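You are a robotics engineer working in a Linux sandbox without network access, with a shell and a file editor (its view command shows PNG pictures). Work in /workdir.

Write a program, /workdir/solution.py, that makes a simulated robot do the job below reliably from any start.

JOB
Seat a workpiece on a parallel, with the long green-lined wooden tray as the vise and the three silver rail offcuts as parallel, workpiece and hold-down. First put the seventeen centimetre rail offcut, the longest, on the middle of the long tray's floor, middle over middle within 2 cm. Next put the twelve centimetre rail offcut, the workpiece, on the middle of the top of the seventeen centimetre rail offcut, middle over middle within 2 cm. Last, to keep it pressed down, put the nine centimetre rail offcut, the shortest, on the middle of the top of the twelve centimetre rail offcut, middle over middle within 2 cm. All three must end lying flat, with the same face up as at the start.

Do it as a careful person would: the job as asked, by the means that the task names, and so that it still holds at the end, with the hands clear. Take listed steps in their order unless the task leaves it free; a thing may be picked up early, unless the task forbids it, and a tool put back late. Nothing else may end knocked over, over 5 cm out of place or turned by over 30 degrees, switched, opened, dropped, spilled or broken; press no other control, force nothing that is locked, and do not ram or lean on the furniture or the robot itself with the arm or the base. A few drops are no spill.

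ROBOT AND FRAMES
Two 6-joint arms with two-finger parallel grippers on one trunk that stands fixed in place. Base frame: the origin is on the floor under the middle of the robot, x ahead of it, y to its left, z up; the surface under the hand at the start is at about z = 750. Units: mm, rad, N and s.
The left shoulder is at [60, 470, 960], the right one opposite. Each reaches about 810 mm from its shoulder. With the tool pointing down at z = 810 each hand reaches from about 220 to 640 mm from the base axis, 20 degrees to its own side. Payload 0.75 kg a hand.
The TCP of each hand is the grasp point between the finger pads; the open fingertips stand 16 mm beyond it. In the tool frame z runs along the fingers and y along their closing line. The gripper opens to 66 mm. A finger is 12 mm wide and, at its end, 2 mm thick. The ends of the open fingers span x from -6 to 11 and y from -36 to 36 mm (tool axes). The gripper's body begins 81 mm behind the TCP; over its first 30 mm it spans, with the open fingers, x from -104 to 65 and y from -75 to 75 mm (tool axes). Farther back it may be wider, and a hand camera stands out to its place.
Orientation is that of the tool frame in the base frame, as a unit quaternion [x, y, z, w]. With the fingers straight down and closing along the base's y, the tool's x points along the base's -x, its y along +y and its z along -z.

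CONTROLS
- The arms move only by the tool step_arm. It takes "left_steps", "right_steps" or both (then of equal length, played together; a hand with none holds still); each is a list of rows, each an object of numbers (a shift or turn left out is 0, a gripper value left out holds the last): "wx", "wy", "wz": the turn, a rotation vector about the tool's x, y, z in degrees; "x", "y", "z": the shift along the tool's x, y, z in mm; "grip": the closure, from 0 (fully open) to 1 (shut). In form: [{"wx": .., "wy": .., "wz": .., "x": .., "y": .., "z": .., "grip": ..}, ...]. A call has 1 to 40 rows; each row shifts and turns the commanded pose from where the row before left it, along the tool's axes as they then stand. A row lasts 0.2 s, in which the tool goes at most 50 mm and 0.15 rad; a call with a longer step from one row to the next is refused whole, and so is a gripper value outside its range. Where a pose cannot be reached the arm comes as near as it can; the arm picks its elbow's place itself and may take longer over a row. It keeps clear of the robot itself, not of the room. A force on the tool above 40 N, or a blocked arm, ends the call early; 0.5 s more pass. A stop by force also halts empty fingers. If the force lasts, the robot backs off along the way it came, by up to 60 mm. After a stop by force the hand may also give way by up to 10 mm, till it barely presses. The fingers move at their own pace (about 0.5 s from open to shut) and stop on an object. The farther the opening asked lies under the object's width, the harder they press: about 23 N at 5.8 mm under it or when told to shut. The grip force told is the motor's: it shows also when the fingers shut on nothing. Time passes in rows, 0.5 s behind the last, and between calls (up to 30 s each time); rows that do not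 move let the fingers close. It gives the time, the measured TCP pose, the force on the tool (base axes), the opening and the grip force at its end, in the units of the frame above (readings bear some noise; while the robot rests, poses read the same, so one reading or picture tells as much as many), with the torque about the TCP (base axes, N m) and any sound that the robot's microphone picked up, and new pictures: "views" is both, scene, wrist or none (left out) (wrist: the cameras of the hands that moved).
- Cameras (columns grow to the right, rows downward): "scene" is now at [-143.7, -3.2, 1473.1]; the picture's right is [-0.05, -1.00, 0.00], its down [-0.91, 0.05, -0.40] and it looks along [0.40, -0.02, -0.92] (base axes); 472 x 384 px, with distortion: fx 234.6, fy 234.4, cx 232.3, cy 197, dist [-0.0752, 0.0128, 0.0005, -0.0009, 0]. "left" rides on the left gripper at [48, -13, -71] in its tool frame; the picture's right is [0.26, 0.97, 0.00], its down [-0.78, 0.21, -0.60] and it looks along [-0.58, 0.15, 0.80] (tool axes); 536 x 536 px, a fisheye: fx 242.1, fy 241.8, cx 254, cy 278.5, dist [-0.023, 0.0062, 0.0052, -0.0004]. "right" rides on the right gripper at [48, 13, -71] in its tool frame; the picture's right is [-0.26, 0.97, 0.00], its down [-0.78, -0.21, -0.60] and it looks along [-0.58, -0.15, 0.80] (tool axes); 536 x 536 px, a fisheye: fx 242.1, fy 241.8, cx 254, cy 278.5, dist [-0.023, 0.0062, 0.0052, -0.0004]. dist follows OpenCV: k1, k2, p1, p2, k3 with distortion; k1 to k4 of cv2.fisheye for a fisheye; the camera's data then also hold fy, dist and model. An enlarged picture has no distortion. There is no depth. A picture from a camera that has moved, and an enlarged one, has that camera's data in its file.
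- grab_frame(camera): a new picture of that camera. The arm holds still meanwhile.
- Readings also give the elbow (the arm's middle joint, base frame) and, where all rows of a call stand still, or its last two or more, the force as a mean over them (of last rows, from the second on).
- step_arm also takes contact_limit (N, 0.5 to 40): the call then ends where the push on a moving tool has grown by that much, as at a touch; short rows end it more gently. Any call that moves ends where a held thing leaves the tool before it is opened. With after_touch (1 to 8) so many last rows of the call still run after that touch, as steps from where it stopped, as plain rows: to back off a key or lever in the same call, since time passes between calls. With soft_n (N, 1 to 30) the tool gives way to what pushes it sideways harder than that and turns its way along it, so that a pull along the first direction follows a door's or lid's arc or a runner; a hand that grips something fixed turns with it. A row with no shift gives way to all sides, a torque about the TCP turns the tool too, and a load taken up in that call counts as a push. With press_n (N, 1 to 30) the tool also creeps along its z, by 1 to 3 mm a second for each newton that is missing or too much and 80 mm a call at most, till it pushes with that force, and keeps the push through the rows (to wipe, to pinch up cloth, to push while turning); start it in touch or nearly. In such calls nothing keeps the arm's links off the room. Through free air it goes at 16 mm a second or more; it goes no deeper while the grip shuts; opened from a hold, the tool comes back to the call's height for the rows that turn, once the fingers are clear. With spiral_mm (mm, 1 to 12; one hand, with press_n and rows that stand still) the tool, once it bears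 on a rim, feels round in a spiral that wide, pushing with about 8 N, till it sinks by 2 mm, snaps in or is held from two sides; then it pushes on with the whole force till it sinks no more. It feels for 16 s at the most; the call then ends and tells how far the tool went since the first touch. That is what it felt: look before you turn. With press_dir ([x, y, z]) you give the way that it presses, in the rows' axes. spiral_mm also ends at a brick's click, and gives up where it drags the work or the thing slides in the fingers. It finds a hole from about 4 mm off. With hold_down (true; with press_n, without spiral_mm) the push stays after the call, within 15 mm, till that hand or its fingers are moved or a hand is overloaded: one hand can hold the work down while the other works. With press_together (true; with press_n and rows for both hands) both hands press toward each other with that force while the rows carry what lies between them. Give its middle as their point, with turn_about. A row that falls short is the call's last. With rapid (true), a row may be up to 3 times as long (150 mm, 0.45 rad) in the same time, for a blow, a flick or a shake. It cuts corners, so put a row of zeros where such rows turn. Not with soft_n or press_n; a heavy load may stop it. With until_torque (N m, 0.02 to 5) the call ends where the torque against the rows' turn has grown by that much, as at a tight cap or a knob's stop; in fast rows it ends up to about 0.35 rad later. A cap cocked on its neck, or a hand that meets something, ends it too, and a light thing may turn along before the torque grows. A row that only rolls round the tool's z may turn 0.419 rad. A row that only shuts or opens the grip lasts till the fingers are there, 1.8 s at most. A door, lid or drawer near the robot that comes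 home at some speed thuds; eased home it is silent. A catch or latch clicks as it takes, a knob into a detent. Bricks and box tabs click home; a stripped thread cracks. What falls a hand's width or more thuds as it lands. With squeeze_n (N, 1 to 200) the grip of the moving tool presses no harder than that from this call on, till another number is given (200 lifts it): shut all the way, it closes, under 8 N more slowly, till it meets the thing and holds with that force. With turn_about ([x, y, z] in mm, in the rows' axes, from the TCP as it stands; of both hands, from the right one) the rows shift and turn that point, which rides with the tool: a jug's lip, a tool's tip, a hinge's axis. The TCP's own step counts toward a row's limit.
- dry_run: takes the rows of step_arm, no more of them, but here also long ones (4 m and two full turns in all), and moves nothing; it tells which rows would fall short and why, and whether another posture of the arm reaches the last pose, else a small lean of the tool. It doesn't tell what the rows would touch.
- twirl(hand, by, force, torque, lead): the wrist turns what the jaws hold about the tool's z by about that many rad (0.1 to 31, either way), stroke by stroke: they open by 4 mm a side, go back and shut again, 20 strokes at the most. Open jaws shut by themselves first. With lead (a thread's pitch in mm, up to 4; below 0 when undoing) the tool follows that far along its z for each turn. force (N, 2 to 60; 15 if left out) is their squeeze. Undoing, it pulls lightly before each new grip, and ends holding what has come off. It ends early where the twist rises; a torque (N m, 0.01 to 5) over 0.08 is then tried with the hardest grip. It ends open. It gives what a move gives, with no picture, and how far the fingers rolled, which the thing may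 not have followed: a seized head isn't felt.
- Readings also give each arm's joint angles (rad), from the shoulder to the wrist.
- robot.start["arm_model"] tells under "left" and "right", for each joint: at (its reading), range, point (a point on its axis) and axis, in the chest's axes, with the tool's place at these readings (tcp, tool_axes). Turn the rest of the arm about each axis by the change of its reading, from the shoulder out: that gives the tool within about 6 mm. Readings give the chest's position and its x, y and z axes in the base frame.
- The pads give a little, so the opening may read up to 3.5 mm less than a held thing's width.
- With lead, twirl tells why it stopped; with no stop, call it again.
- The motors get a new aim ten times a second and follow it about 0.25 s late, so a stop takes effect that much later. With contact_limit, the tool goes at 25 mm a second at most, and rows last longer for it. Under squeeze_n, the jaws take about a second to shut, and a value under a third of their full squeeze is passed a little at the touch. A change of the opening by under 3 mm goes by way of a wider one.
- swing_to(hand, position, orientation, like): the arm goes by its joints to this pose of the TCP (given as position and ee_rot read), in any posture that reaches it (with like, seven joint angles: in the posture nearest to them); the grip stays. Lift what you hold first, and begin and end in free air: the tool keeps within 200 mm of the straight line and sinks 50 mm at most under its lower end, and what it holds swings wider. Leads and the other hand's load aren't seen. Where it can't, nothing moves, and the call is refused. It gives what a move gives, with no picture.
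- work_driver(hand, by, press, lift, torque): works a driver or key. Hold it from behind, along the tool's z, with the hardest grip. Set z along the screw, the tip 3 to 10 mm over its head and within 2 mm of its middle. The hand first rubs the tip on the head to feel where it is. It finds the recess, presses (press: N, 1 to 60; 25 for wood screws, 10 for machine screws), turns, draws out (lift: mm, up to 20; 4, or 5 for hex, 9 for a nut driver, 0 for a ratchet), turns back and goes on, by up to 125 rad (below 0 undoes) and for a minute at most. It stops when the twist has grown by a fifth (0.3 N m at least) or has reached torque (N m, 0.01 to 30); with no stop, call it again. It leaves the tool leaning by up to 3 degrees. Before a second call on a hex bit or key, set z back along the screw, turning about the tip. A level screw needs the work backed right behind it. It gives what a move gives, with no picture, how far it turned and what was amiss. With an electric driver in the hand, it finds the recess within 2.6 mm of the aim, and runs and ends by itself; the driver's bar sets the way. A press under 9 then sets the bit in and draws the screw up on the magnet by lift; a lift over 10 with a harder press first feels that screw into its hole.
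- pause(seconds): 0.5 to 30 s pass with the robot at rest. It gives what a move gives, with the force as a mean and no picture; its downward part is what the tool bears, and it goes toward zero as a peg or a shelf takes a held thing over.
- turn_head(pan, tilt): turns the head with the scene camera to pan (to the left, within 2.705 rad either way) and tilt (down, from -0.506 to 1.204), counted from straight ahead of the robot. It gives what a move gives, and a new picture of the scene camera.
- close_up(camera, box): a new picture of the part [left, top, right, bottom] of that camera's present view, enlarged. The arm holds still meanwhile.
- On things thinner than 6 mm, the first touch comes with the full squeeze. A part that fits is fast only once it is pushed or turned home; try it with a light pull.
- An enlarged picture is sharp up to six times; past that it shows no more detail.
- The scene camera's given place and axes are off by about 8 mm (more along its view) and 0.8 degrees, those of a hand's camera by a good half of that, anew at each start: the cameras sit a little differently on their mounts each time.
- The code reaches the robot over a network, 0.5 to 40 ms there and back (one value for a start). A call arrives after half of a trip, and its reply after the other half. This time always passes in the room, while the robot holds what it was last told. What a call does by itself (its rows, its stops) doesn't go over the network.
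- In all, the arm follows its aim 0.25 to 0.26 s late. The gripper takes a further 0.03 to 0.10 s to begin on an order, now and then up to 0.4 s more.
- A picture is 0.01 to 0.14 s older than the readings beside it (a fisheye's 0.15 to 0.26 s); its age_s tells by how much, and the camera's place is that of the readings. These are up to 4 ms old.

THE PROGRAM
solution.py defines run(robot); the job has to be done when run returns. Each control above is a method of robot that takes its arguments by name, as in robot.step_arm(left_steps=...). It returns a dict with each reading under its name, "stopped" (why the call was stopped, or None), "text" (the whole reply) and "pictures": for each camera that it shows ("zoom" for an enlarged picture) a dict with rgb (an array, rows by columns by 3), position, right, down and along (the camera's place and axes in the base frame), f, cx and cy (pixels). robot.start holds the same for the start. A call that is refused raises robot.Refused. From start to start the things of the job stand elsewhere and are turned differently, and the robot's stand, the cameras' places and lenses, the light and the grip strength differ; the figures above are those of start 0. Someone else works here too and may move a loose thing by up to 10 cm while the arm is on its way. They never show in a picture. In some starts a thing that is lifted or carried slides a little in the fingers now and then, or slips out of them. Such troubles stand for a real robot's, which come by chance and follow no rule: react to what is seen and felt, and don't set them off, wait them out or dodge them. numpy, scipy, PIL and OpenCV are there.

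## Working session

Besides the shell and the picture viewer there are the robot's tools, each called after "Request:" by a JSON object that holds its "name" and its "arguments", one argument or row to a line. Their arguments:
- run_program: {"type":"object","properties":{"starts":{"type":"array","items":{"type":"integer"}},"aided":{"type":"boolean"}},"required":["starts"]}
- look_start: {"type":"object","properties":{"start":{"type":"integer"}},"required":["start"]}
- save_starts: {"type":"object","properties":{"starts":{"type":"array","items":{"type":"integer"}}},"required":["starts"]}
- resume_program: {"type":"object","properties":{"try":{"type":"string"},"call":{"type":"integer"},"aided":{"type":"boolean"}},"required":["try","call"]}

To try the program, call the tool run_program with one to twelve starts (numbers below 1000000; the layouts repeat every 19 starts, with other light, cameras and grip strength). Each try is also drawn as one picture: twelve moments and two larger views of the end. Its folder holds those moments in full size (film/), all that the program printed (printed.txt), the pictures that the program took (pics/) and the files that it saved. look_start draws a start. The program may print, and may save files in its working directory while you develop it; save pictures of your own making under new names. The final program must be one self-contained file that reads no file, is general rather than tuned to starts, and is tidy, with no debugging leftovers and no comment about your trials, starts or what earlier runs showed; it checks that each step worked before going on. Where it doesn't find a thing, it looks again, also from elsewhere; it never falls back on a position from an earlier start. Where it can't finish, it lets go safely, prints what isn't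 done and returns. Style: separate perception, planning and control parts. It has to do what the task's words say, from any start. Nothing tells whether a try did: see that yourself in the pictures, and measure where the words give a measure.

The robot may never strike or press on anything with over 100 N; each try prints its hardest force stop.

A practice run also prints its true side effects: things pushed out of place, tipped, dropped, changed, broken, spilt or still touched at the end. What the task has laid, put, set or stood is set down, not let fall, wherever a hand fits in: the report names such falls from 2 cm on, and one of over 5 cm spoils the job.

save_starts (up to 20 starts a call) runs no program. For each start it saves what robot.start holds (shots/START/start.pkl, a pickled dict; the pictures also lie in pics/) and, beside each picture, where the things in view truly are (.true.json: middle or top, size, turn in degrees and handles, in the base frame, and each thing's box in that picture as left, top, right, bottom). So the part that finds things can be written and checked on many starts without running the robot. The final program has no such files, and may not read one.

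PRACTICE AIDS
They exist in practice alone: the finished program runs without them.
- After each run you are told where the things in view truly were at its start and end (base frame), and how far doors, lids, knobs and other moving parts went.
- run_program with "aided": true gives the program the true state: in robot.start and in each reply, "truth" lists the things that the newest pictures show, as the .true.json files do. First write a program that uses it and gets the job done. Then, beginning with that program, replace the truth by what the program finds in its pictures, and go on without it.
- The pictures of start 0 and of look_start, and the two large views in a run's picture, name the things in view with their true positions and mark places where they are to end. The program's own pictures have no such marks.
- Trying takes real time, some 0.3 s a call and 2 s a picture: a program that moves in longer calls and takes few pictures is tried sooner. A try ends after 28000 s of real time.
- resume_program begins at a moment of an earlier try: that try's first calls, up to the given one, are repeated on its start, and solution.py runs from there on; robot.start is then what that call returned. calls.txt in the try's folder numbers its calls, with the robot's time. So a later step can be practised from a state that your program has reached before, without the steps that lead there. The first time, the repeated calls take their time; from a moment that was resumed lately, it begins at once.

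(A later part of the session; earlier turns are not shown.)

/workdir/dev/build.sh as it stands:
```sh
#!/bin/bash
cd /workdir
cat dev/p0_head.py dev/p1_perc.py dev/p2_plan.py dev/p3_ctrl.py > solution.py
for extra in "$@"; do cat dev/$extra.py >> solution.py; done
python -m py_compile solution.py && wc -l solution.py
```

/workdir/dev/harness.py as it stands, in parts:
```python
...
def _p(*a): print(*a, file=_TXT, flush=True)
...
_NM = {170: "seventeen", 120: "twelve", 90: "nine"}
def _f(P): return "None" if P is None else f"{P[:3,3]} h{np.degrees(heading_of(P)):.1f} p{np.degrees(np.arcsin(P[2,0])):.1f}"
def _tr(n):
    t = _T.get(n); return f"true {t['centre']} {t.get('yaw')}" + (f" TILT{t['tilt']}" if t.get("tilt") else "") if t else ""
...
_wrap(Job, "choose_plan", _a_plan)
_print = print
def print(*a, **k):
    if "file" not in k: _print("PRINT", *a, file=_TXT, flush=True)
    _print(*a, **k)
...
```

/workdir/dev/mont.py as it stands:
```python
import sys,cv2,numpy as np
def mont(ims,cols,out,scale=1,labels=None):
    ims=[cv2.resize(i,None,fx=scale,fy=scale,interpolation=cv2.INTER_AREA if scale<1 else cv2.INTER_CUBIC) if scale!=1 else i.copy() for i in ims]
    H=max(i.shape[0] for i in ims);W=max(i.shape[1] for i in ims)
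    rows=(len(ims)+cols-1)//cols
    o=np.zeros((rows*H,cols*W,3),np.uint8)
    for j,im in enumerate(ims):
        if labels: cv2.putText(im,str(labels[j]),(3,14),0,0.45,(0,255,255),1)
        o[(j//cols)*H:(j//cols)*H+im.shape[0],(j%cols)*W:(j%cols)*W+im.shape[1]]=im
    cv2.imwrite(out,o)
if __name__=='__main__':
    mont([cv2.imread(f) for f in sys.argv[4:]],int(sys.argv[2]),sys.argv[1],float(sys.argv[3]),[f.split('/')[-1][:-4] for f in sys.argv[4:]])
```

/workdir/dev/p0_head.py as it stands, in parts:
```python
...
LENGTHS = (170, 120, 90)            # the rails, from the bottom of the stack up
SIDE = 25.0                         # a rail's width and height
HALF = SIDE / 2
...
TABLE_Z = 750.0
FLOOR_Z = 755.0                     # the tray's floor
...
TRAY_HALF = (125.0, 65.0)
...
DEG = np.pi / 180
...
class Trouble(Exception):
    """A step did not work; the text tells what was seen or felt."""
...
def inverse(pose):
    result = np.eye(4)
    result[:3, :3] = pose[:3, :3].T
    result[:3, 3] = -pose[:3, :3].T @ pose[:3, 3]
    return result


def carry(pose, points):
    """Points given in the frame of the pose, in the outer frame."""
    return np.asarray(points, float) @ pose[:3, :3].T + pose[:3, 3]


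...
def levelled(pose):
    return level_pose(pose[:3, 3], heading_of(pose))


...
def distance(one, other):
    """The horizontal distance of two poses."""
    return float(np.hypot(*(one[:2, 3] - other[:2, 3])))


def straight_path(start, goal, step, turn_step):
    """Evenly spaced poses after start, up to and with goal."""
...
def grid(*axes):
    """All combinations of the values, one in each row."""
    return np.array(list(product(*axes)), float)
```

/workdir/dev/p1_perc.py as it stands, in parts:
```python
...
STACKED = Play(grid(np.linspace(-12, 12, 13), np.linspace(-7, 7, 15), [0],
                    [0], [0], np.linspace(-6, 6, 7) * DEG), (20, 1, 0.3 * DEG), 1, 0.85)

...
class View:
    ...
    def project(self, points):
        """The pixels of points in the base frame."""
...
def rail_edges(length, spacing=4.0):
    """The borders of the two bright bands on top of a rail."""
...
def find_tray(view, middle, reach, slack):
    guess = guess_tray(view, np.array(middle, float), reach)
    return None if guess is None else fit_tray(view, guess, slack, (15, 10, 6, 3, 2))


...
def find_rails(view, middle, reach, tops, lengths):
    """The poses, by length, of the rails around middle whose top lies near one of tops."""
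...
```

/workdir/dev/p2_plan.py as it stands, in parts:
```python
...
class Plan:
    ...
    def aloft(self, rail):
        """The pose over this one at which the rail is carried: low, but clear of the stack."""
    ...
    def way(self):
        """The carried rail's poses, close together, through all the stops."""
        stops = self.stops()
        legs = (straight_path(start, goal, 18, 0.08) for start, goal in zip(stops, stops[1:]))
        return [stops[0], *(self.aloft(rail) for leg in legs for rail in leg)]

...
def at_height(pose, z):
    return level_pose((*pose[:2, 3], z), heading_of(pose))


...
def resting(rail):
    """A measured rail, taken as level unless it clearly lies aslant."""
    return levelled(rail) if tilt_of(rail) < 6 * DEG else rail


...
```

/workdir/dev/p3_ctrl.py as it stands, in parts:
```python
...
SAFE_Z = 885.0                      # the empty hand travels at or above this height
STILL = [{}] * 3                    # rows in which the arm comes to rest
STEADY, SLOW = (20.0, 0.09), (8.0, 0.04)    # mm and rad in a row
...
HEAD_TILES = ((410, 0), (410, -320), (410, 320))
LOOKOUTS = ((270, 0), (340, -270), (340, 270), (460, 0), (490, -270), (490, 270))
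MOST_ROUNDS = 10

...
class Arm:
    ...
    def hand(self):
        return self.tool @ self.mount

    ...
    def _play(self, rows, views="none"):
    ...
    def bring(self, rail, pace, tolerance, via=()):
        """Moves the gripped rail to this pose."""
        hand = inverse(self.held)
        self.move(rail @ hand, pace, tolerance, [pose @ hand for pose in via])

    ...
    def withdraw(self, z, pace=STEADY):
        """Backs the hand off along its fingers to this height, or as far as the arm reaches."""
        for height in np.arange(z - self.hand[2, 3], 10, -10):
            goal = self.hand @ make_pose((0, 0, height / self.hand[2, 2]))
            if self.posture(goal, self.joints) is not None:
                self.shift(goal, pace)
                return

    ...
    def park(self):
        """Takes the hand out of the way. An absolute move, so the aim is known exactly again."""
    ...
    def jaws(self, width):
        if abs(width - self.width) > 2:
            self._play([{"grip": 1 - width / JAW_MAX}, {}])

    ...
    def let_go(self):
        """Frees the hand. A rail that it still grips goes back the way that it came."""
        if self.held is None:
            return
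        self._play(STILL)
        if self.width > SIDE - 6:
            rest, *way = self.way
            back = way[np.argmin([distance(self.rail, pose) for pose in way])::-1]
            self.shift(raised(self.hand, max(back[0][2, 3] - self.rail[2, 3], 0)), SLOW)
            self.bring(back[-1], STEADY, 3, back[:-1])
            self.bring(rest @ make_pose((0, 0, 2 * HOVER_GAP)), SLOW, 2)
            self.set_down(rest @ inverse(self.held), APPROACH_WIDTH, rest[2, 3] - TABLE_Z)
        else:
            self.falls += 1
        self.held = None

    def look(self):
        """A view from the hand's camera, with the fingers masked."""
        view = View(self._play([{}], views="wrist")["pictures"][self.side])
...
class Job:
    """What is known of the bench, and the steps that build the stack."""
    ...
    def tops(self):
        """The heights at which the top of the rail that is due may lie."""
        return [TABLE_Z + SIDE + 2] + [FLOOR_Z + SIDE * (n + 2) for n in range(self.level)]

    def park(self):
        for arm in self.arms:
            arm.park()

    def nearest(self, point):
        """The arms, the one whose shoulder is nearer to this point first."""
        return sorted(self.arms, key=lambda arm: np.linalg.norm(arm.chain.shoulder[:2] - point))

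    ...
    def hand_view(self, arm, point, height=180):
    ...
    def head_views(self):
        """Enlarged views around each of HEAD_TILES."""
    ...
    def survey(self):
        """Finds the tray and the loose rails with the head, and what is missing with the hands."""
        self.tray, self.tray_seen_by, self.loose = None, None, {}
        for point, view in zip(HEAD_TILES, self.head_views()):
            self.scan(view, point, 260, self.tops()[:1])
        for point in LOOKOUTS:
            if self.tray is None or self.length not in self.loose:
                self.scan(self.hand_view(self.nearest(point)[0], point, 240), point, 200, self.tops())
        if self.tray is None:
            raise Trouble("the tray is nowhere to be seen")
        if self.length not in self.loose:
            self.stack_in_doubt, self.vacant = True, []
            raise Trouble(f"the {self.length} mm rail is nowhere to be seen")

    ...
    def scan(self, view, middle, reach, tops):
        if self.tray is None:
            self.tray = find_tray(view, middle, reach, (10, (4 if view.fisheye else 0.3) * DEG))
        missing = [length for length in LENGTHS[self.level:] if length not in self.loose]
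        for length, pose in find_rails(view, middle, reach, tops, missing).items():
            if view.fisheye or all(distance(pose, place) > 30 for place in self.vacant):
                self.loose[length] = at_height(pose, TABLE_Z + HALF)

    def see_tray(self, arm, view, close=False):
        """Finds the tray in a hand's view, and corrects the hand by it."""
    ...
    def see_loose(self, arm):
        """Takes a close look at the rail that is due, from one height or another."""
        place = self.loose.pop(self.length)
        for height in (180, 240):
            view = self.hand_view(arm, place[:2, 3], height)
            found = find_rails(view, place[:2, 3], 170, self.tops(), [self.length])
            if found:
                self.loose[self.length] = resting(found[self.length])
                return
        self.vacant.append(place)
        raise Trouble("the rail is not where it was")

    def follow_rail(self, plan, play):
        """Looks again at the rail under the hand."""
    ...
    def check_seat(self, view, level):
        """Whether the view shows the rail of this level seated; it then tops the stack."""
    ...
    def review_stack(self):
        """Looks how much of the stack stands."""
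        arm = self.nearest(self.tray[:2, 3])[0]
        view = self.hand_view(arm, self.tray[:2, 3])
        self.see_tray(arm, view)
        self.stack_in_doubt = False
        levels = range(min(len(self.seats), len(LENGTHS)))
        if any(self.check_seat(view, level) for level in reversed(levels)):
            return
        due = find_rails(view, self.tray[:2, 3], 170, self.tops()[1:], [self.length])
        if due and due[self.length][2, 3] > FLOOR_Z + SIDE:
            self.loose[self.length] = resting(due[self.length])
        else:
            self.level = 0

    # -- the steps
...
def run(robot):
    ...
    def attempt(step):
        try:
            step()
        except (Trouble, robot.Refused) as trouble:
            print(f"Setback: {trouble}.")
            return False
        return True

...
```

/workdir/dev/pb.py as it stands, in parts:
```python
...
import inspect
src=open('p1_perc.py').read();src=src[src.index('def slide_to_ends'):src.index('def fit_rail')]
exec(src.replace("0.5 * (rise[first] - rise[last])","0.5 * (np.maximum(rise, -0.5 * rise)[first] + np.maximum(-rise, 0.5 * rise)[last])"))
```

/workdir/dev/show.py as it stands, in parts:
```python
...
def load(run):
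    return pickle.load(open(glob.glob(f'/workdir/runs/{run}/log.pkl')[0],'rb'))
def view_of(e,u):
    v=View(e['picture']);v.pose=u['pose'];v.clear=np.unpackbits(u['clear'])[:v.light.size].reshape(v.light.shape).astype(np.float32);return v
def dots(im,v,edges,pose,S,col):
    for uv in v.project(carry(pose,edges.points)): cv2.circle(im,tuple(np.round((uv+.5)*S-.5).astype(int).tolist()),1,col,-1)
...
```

```bash
cd /workdir/dev && cat > crop.py <<'E'
# crop.py RUN SCALE pic#... : raw and marked crops round the tray's middle
from show import *
L=load(sys.argv[1]);S=float(sys.argv[2]);ims=[];names=[]
for i in map(int,sys.argv[3:]):
    e=L[i];u=[u for u in e['uses'] if u['kind']=='track'][0];v=view_of(e,u)
    px=v.project(carry(u['fit'],grid((-100,100),(-25,25),(0,12))))
    a,b=np.clip(px.min(0)-10,0,535),np.clip(px.max(0)+10,0,535);a=(a*S).astype(int);b=(b*S).astype(int)
    raw=cv2.resize(e['picture']['rgb'][...,::-1],None,fx=S,fy=S,interpolation=cv2.INTER_CUBIC)
    m=raw.copy();dots(m,v,rail_edges(u['length']),u['fit'],S,(0,0,255))
    ims+=[raw[a[1]:b[1],a[0]:b[0]],m[a[1]:b[1],a[0]:b[0]]]
H=max(i.shape[0] for i in ims)
cv2.imwrite('a.png',np.hstack([np.pad(i,((0,H-i.shape[0]),(0,4),(0,0))) for i in ims]))
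E
python crop.py 017_start35 2.5 25 26
```

```text
(no output)
```

View /workdir/dev/a.png

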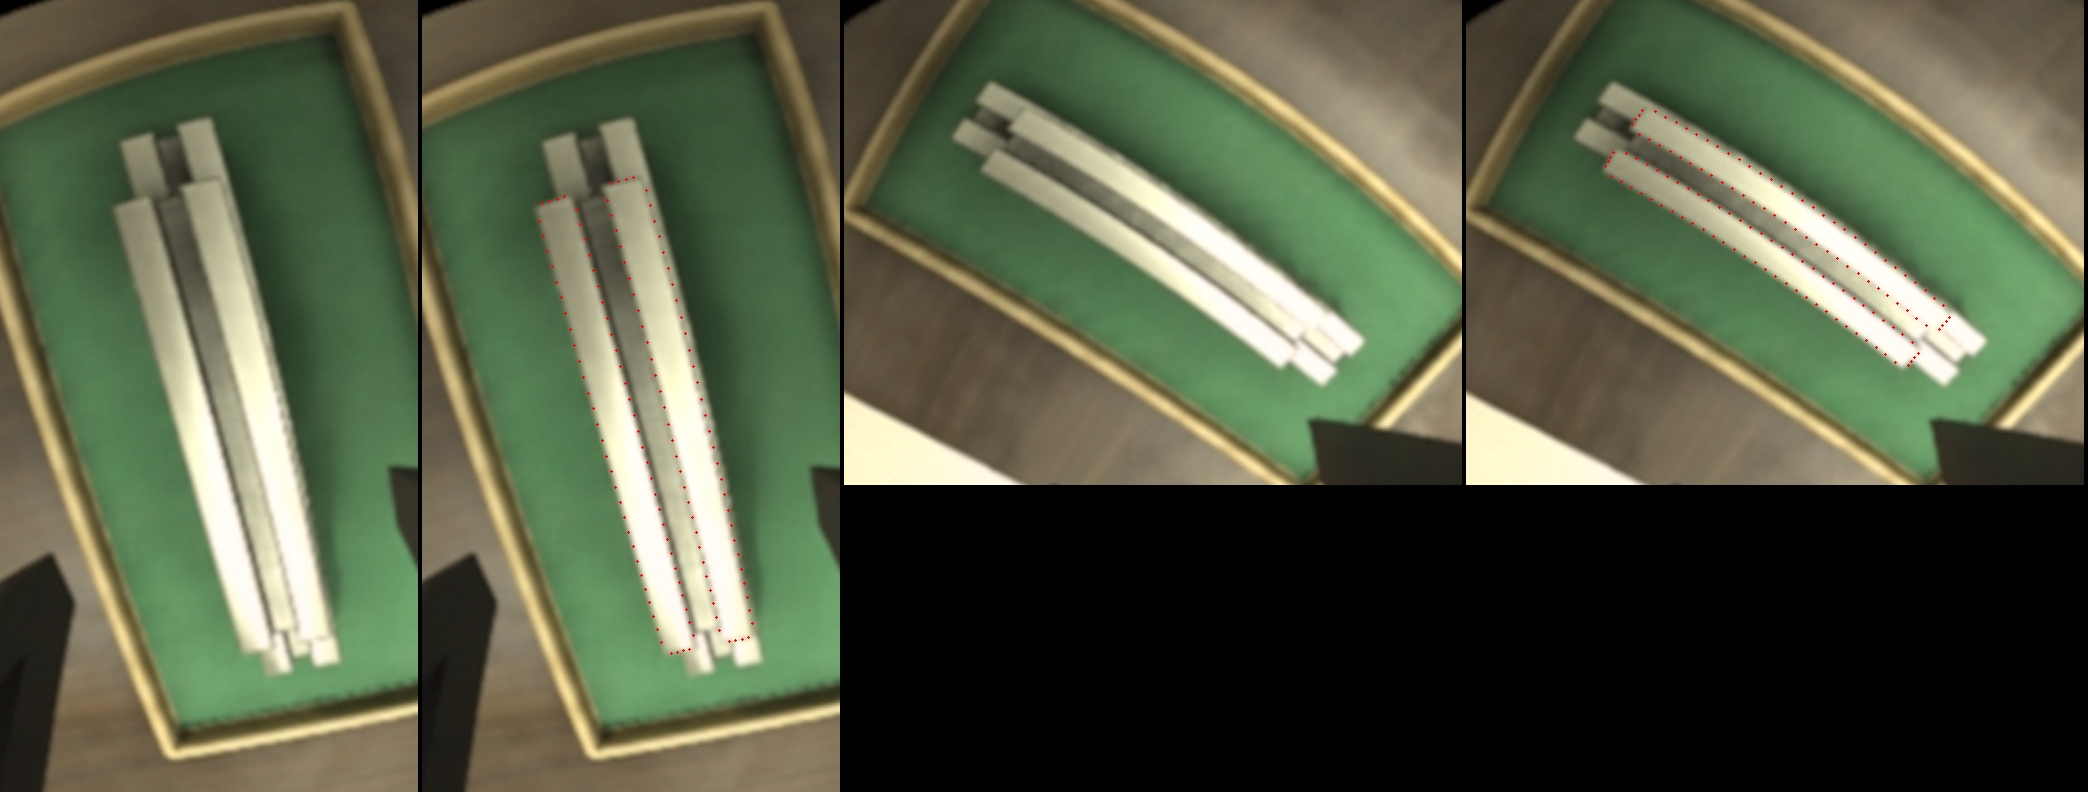

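```bash
cd /workdir/dev && time python t12.py
```

```text
true 133
  light min [ 0.8   0.71  0.76  0.   -2.58  0.72] p5 [ 0.93  0.95  0.8   0.25 -0.8   0.93] max [1.   1.   1.   1.   7.89 1.  ]
  outline min [ 0.79  0.69  0.74  0.   -2.58  0.74] p5 [ 0.93  0.95  0.8   0.25 -0.78  0.91] max [1.   1.   1.   1.   7.81 1.  ]
    ('017_start35', 26, 1, 1, 193) [0.8  0.71 0.97 0.25 7.89 0.81] [0.79 0.69 0.97 0.25 7.81 0.81]
    ('017_start35', 25, 1, 1, 141) [ 0.8   0.76  0.9   0.62 -0.22  0.76] [ 0.79  0.74  0.9   0.62 -0.24  0.74]
    ('013_start3', 32, 1, 1, 204) [ 0.91  1.    1.    0.5  -0.8   1.  ] [ 1.    1.    1.    0.25 -0.17  1.  ]
    ('012_start0', 29, 1, 1, 147) [0.91 0.95 0.79 0.62 5.17 0.72] [0.91 0.95 0.79 0.62 5.18 0.74]
    ('012_start9', 26, 1, 1, 143) [ 0.92  0.98  0.76  0.5  -0.92  0.98] [ 0.92  0.98  0.76  0.5  -0.92  0.98]
    ('012_start2', 32, 1, 1, 169) [0.93 1.   0.76 0.62 1.18 1.  ] [0.93 1.   0.76 0.62 1.18 1.  ]
    ('012_start9', 32, 1, 1, 192) [ 0.93  1.    0.76  0.75 -0.43  1.  ] [ 0.93  1.    0.76  0.75 -0.4   1.  ]
    ('012_start9', 38, 1, 1, 189) [0.93 1.   0.76 0.88 0.23 1.  ] [0.92 1.   0.74 0.88 0.25 1.  ]
    ('013_start3', 40, 2, 2, 138) [ 0.94  1.    0.79  0.62 -1.05  1.  ] [ 0.94  1.    0.79  0.62 -1.05  1.  ]
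    ('013_start1', 28, 1, 1, 137) [0.94 1.   0.9  0.5  0.09 1.  ] [0.94 1.   0.9  0.5  0.11 1.  ]
false 326
  light min [  0.     0.     0.     0.   -49.37   0.  ] p5 [  0.     0.     0.     0.   -25.74   0.  ] max [ 0.84  0.88  1.    0.25 54.44  1.  ]
  outline min [  0.     0.     0.     0.   -49.33   0.  ] p5 [  0.     0.     0.     0.   -25.26   0.  ] max [ 0.84  0.95  1.    0.25 55.74  1.  ]
    ('017_start14', 14, 1, 0, 188) [  0.84   0.66   1.     0.   -20.07   1.  ] [  0.84   0.66   1.     0.   -20.07   1.  ]
    ('017_start35', 33, 2, 1, 167) [  0.8    0.88   0.62   0.   -23.93   1.  ] [  0.8    0.88   0.62   0.   -23.93   1.  ]
    ('017_start14', 21, 1, 0, 189) [  0.8    0.6    0.91   0.   -20.24   1.  ] [  0.8    0.6    0.91   0.   -20.24   1.  ]
    ('013_start10', 25, 1, 0, 186) [  0.79   0.59   0.93   0.25 -24.23   1.  ] [  0.79   0.59   0.93   0.25 -24.23   1.  ]
    ('017_start15', 35, 2, 1, 176) [  0.78   0.76   0.71   0.12 -22.71   1.  ] [  0.78   0.76   0.71   0.12 -22.71   1.  ]
    ('017_start35', 51, 2, 1, 165) [  0.76   0.83   0.55   0.   -24.3    1.  ] [  0.76   0.83   0.55   0.   -24.3    1.  ]
    ('014_start35', 38, 1, 0, 173) [  0.75   0.78   0.5    0.12 -24.91   1.  ] [  0.     0.     1.     0.   -20.71   0.5 ]
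    ('014_start35', 48, 1, 0, 171) [  0.73   0.74   0.5    0.12 -25.05   1.  ] [  0.73   0.74   0.5    0.12 -25.05   1.  ]
    ('017_start35', 42, 2, 1, 163) [  0.73   0.67   0.69   0.   -20.85   0.95] [  0.73   0.67   0.69   0.   -20.85   0.95]
    ('013_start1', 29, 2, 1, 167) [  0.72   0.86   0.5    0.   -24.28   1.  ] [  0.72   0.86   0.5    0.   -24.28   1.  ]
real	0m55.705s
user	1m44.890s
sys	0m2.757s
```

```bash
cd /workdir && grep -v '^   [cd]' runs/017_start13/trace.txt | cut -c1-175 | tail -45; cat runs/017_start13/printed.txt | tail -30
```

```text
   STOPPED step_arm stopped in row 28 (left hand): the held thing left the tool; the comma [417.4, 135.4, 833.9] [299.9, -400.4, 1025.2]
PRINT Setback: the left arm was stopped (stopped in row 28 (left hand): the held thing left the tool; the commanded pose is now the measured one).
  #40 tray [432.3  19.4 755. ] h98.2 p0.0 tilt [-0.3 -2.1] rise -0.8 si1.00/0.99 en0.92/0.97 true [435.0, 20.0, 758.0] -176.0
  #40 trackS 90 None d None si0.02/1.0 sl0.50/1.0 fr0.12/1.0 ba0.75/1.0 true [411.0, 173.0, 772.0] 30.0 TILT13
  #40 trackS 120 [433.1  13.4 792.4] h98.5 p-0.0 d [-4.6  1.6 -0.1] si1.00/1.0 sl1.00/1.0 fr1.00/1.0 ba0.62/1.0 true [435.0, 14.0, 793.0] -176.0
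  #42 tray [421.8  40.6 780.6] h94.1 p0.0 si0.54/1.00 en0.89/1.00 true [435.0, 20.0, 758.0] -176.0
  #42 find [90] 
  #43 find [90] 
  #44 find [90] 90 [386.8 190.7 813.2] h129.4 p-0.0 true [411.0, 173.0, 772.0] 30.0 TILT13
Traceback (most recent call last):
  File "solution.py", line 1463, in run
    try: _run(spy)
         ~~~~^^^^^
  File "solution.py", line 1371, in run
    if not job.done and not attempt(job.advance):
                            ~~~~~~~^^^^^^^^^^^^^
  File "solution.py", line 1364, in attempt
    step()
    ~~~~^^
  File "solution.py", line 1232, in advance
    plan = self.choose_plan()
  File "solution.py", line 1409, in g
    r = f(*a, **k); after(r, *a, **k); return r
  File "solution.py", line 1253, in choose_plan
    arm = next((plan.arm for plan in transfers(arms, start, seat, seat)), arms[0])
                                     ~~~~~~~~~^^^^^^^^^^^^^^^^^^^^^^^^^
  File "solution.py", line 729, in transfers
    plans += islice((plan for plan in pitched if plan.strain() < np.inf), 1)
  File "solution.py", line 729, in <genexpr>
    plans += islice((plan for plan in pitched if plan.strain() < np.inf), 1)
                                                 ~~~~~~~~~~~^^
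  File "solution.py", line 681, in strain
    for hand in self.route():
                ~~~~~~~~~~^^
  File "solution.py", line 674, in route
    rails = [self.taken, *self.stops(), self.aloft(self.goal), self.goal]
                          ~~~~~~~~~~^^
  File "solution.py", line 664, in stops
    return [self.aloft(stop) for stop in stops]
            ~~~~~~~~~~^^^^^^
  File "solution.py", line 643, in aloft
    axis = np.outer(np.linspace(-0.5, 0.5, 21), (LENGTHS[level], 0, 0))
                                                 ~~~~~~~^^^^^^^
IndexError: tuple index out of range

  File "solution.py", line 1364, in attempt
    step()
    ~~~~^^
  File "solution.py", line 1232, in advance
    plan = self.choose_plan()
  File "solution.py", line 1409, in g
    r = f(*a, **k); after(r, *a, **k); return r
  File "solution.py", line 1253, in choose_plan
    arm = next((plan.arm for plan in transfers(arms, start, seat, seat)), arms[0])
                                     ~~~~~~~~~^^^^^^^^^^^^^^^^^^^^^^^^^
  File "solution.py", line 729, in transfers
    plans += islice((plan for plan in pitched if plan.strain() < np.inf), 1)
  File "solution.py", line 729, in <genexpr>
    plans += islice((plan for plan in pitched if plan.strain() < np.inf), 1)
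                                                 ~~~~~~~~~~~^^
  File "solution.py", line 681, in strain
    for hand in self.route():
                ~~~~~~~~~~^^
  File "solution.py", line 674, in route
    rails = [self.taken, *self.stops(), self.aloft(self.goal), self.goal]
                          ~~~~~~~~~~^^
  File "solution.py", line 664, in stops
    return [self.aloft(stop) for stop in stops]
            ~~~~~~~~~~^^^^^^
  File "solution.py", line 643, in aloft
    axis = np.outer(np.linspace(-0.5, 0.5, 21), (LENGTHS[level], 0, 0))
                                                 ~~~~~~~^^^^^^^
IndexError: tuple index out of range

170l15 170l10 120r20 90l15 TILT nine 13 calls 138 pics 45 t 218 real 411
```

```bash
cd /workdir/dev && cat >> t12.py <<'E'
print('false with small sink:')
for r in sorted([r for r in R if r[2]>r[3] and abs(r[5][0,4])<17 and r[5][0,0]>0],key=lambda r:-r[5][0,0])[:10]: print('   ',r[:5],*r[5])
E
python t12.py | tail -12; grep -h "^  #[0-9]* tray" ../runs/01[2-7]*/trace.txt | grep -v tilt | grep -v None | sed 's/.*\[\(.*\)\] h.*p[-0-9.]* \(si.*\)/\1 \2/' | awk '{print $3,$4,$5}' | sort -n | awk 'NR<=4{print} {a[NR]=$0} END{for(i=NR-6;i<=NR;i++)print a[i]; print NR}'
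```

```text
    ('013_start1', 29, 2, 1, 167) [  0.72   0.86   0.5    0.   -24.28   1.  ] [  0.72   0.86   0.5    0.   -24.28   1.  ]
false with small sink:
    ('012_start9', 37, 2, 1, 237) [ 0.67  0.88  0.5   0.25 -2.34  0.86] [ 0.66  0.86  0.5   0.25 -2.43  0.86]
    ('012_start18', 20, 1, 0, 172) [ 0.62  0.5   0.5   0.12 -2.72  0.5 ] [0.   0.34 0.24 0.25 6.49 0.17]
    ('012_start2', 12, 2, 0, 71) [ 0.62  0.5   0.48  0.   -5.21  0.5 ] [ 0.    0.5   0.5   0.   -7.79  0.5 ]
    ('013_start17', 13, 2, 0, 92) [0.61 0.5  0.45 0.   3.58 0.5 ] [ 0.75  0.5   0.93  0.   -0.16  0.5 ]
    ('014_start13', 13, 2, 0, 74) [  0.6    0.5    0.43   0.   -12.04   0.26] [ 0.51  0.5   0.55  0.12 -6.13  0.5 ]
    ('014_start13', 14, 2, 0, 154) [ 0.49  0.5   0.21  0.12 -8.98  0.5 ] [ 0.49  0.5   0.21  0.12 -8.98  0.5 ]
    ('017_start15', 14, 2, 0, 96) [0.49 0.5  0.45 0.   4.08 0.5 ] [0.75 0.5  0.93 0.   2.71 0.5 ]
    ('011_start2', 4, 1, -1, 178) [0.47 0.5  0.   0.   0.01 0.5 ] [0.47 0.5  0.   0.   0.01 0.5 ]
    ('012_start18', 4, 2, -1, 136) [0.47 0.5  0.   0.   0.01 0.5 ] [ 0.62  0.52  0.45  0.12 -6.69  0.5 ]
    ('017_start13', 22, 2, 0, 156) [  0.46   0.5    0.21   0.   -11.93   0.5 ] [  0.46   0.5    0.21   0.   -11.93   0.5 ]
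744.4 si1.00/1.00 en1.00/1.00
749.2 si1.00/1.00 en1.00/1.00
749.2 si1.00/1.00 en1.00/1.00
752.3 si1.00/1.00 en1.00/1.00
781. si0.94/1.00 en1.00/1.00
781.2 si0.90/1.00 en1.00/1.00
781.6 si0.94/1.00 en1.00/1.00
781.6 si0.94/1.00 en1.00/1.00
781.7 si0.94/1.00 en1.00/1.00
781.7 si0.95/1.00 en1.00/1.00
781.8 si0.95/1.00 en1.00/1.00
79
```

```bash
cd /workdir/dev && mkdir -p old/v5 && cp p?_*.py old/v5/ && python - <<'E'
import re
def sub(f,a,b):
    s=open(f).read();assert s.count(a)==1,(f,a,s.count(a));open(f,'w').write(s.replace(a,b))
sub('p1_perc.py','(20, 1, 0.3 * DEG), 1, 0.85)','(20, 1, 0.3 * DEG), 1, 0.75)')
sub('p3_ctrl.py','''        """Finds the tray and the loose rails with the head, and what is missing with the hands."""
        self.tray, self.tray_seen_by, self.loose = None, None, {}
        for point, view in zip(HEAD_TILES, self.head_views()):
            self.scan(view, point, 260, self.tops()[:1])
        for point in LOOKOUTS:
            if self.tray is None or self.length not in self.loose:
                self.scan(self.hand_view(self.nearest(point)[0], point, 240), point, 200, self.tops())
''','''        """Finds the tray and the loose rails with the head, and what is missing with the hands."""
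        self.loose = {}
        for point, view in zip(HEAD_TILES, self.head_views()):
            self.scan(view, point, 260, self.tops()[:1])
        for point in LOOKOUTS:
            if self.tray is None or self.length not in self.loose:
                view = self.hand_view(self.nearest(point)[0], point, 240)
                self.scan(view, point, 200, self.tops())
''')
sub('p3_ctrl.py','''            self.tray = find_tray(view, middle, reach, (10, (4 if view.fisheye else 0.3) * DEG))
''','''            tray = find_tray(view, middle, reach, (10, (4 if view.fisheye else 0.3) * DEG))
            if tray is not None:
                self.tray, self.tray_seen_by = at_height(tray, FLOOR_Z), None
''')
sub('p3_ctrl.py','''        self.vacant.append(place)
        raise Trouble("the rail is not where it was")
''','''        self.vacant.append(place)
        self.stack_in_doubt = distance(place, self.tray) < TRAY_HALF[0]
        raise Trouble("the rail is not where it was")
''')
sub('p3_ctrl.py','''        """Looks how much of the stack stands."""
        arm = self.nearest(self.tray[:2, 3])[0]
        view = self.hand_view(arm, self.tray[:2, 3])
        self.see_tray(arm, view)
        self.stack_in_doubt = False
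        levels = range(min(len(self.seats), len(LENGTHS)))
        if any(self.check_seat(view, level) for level in reversed(levels)):
            return
        due = find_rails(view, self.tray[:2, 3], 170, self.tops()[1:], [self.length])
        if due and due[self.length][2, 3] > FLOOR_Z + SIDE:
            self.loose[self.length] = resting(due[self.length])
        else:
            self.level = 0
''','''        """Looks, from more than one side if need be, how much of the stack stands."""
        arm = self.nearest(self.tray[:2, 3])[0]
        levels = range(min(len(self.seats), len(LENGTHS)))
        for aside, height in ((0, 180), (45, 200), (-45, 200)):
            view = self.hand_view(arm, carry(self.tray, (0, aside, 0))[:2], height)
            self.see_tray(arm, view)
            self.stack_in_doubt = False
            if any(self.check_seat(view, level) for level in reversed(levels)):
                return
            due = find_rails(view, self.tray[:2, 3], 170, self.tops(), [self.length])
            if due and (self.level == 0 or due[self.length][2, 3] > FLOOR_Z + SIDE):
                self.loose[self.length] = resting(due[self.length])
                return
        self.level = 0
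''')
sub('p3_ctrl.py','''        """Frees the hand. A rail that it still grips goes back the way that it came."""
        if self.held is None:
            return
        self._play(STILL)
        if self.width > SIDE - 6:
            rest, *way = self.way
''','''        """Frees the hand, and tells where its rail is. One still gripped goes back its way."""
        self._play(STILL)
        if self.width > SIDE - 6:
            rest, *way = self.way
''')
sub('p3_ctrl.py','''        else:
            self.falls += 1
        self.held = None

''','''        else:
            rest, self.held, self.falls = at_height(self.rail, TABLE_Z + HALF), None, self.falls + 1
        return rest

''')
sub('p3_ctrl.py','''        for arm in self.arms:
            arm.let_go()
        self.park()
''','''        for arm in self.arms:
            if arm.held is not None:
                self.loose[self.length] = arm.let_go()
        self.park()
''')
E
grep -n "stack_in_doubt" p3_ctrl.py
```

```text
281:        self.stack_in_doubt = False
342:            self.stack_in_doubt, self.vacant = True, []
398:        self.stack_in_doubt = distance(place, self.tray) < TRAY_HALF[0]
422:        self.level, self.stack_in_doubt = level + 1, False
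432:            self.stack_in_doubt = False
449:        if self.stack_in_doubt:
528:        self.stack_in_doubt = True
573:        self.loose[self.length], self.stack_in_doubt = goal, False
```

```bash
cd /workdir/dev && python - <<'E'
def sub(f,a,b):
    s=open(f).read();assert s.count(a)==1,(f,a,s.count(a));open(f,'w').write(s.replace(a,b))
sub('p3_ctrl.py','''            rest, self.held, self.falls = at_height(self.rail, TABLE_Z + HALF), None, self.falls + 1
        return rest
''','''            rest, self.held = at_height(self.rail, TABLE_Z + HALF), None
            self.falls += 1
        return levelled(rest)
''')
sub('p3_ctrl.py','''        except (Trouble, robot.Refused) as trouble:
''','''        except Exception as trouble:        # whatever it is, the hands must still be freed
''')
sub('p3_ctrl.py','MOST_ROUNDS = 10','MOST_ROUNDS = 14')
sub('harness.py','''_print = print
''','''for _n in ("advance", "leave"):
    def _mk(f):
        def g(job):
            try: return f(job)
            except (Trouble, job.robot.Refused): raise
            except Exception: _print("CRASH", traceback.format_exc()[-600:]); _p(traceback.format_exc()); raise
        return g
    setattr(Job, _n, _mk(getattr(Job, _n)))
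_print = print
''')
E
cat > drop.py <<'E'

# ---- dev test: opens the fingers on the way, once for each rail, to try the recovery
_co = Job.carry_over; _dropped = set()
def _carry(job, plan, place):
    arm, n = plan.arm, job.length
    if n in _dropped or not plan.to_seat: return _co(job, plan, place)
    _dropped.add(n)
    rng = np.random.default_rng(int(abs(sum(job.robot.start["left_position"])) * 10) + n)
    way = arm.way[2:]
    if n == 170:
        inside = [(TRAY_HALF - np.abs(carry(inverse(job.tray), p[:3, 3])[:2])).min() for p in way]
        d = rng.uniform(-30, 40); i = int(np.argmin(np.abs(np.array(inside) - d)))
    else:
        way = way + [plan.aloft(p) for p in straight_path(way[-1], at_height(plan.goal, way[-1][2, 3]), 10, 1)]
        d = rng.uniform(35, 140); i = int(np.argmin([abs(distance(p, plan.goal) - d) + 3 * abs(carry(inverse(plan.goal), p[:3, 3])[1]) for p in way]))
    arm.bring(way[i], STEADY, 6, way[:i])
    at = inverse(job.tray) @ arm.rail
    arm.jaws(40); arm._play(STILL); arm.withdraw(SAFE_Z); arm.jaws(0); arm.look()
    _p(f"DROP {n} d {d:.0f} at", _f(at), _tr(_NM[n])); _S["plans"].append(f"DROP{n}@{d:.0f}:tilt{_T[_NM[n]].get('tilt', 0)}")
    raise Trouble("test drop")
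Job.carry_over = _carry
E
./build.sh harness drop
```

```text
1500 solution.py
```

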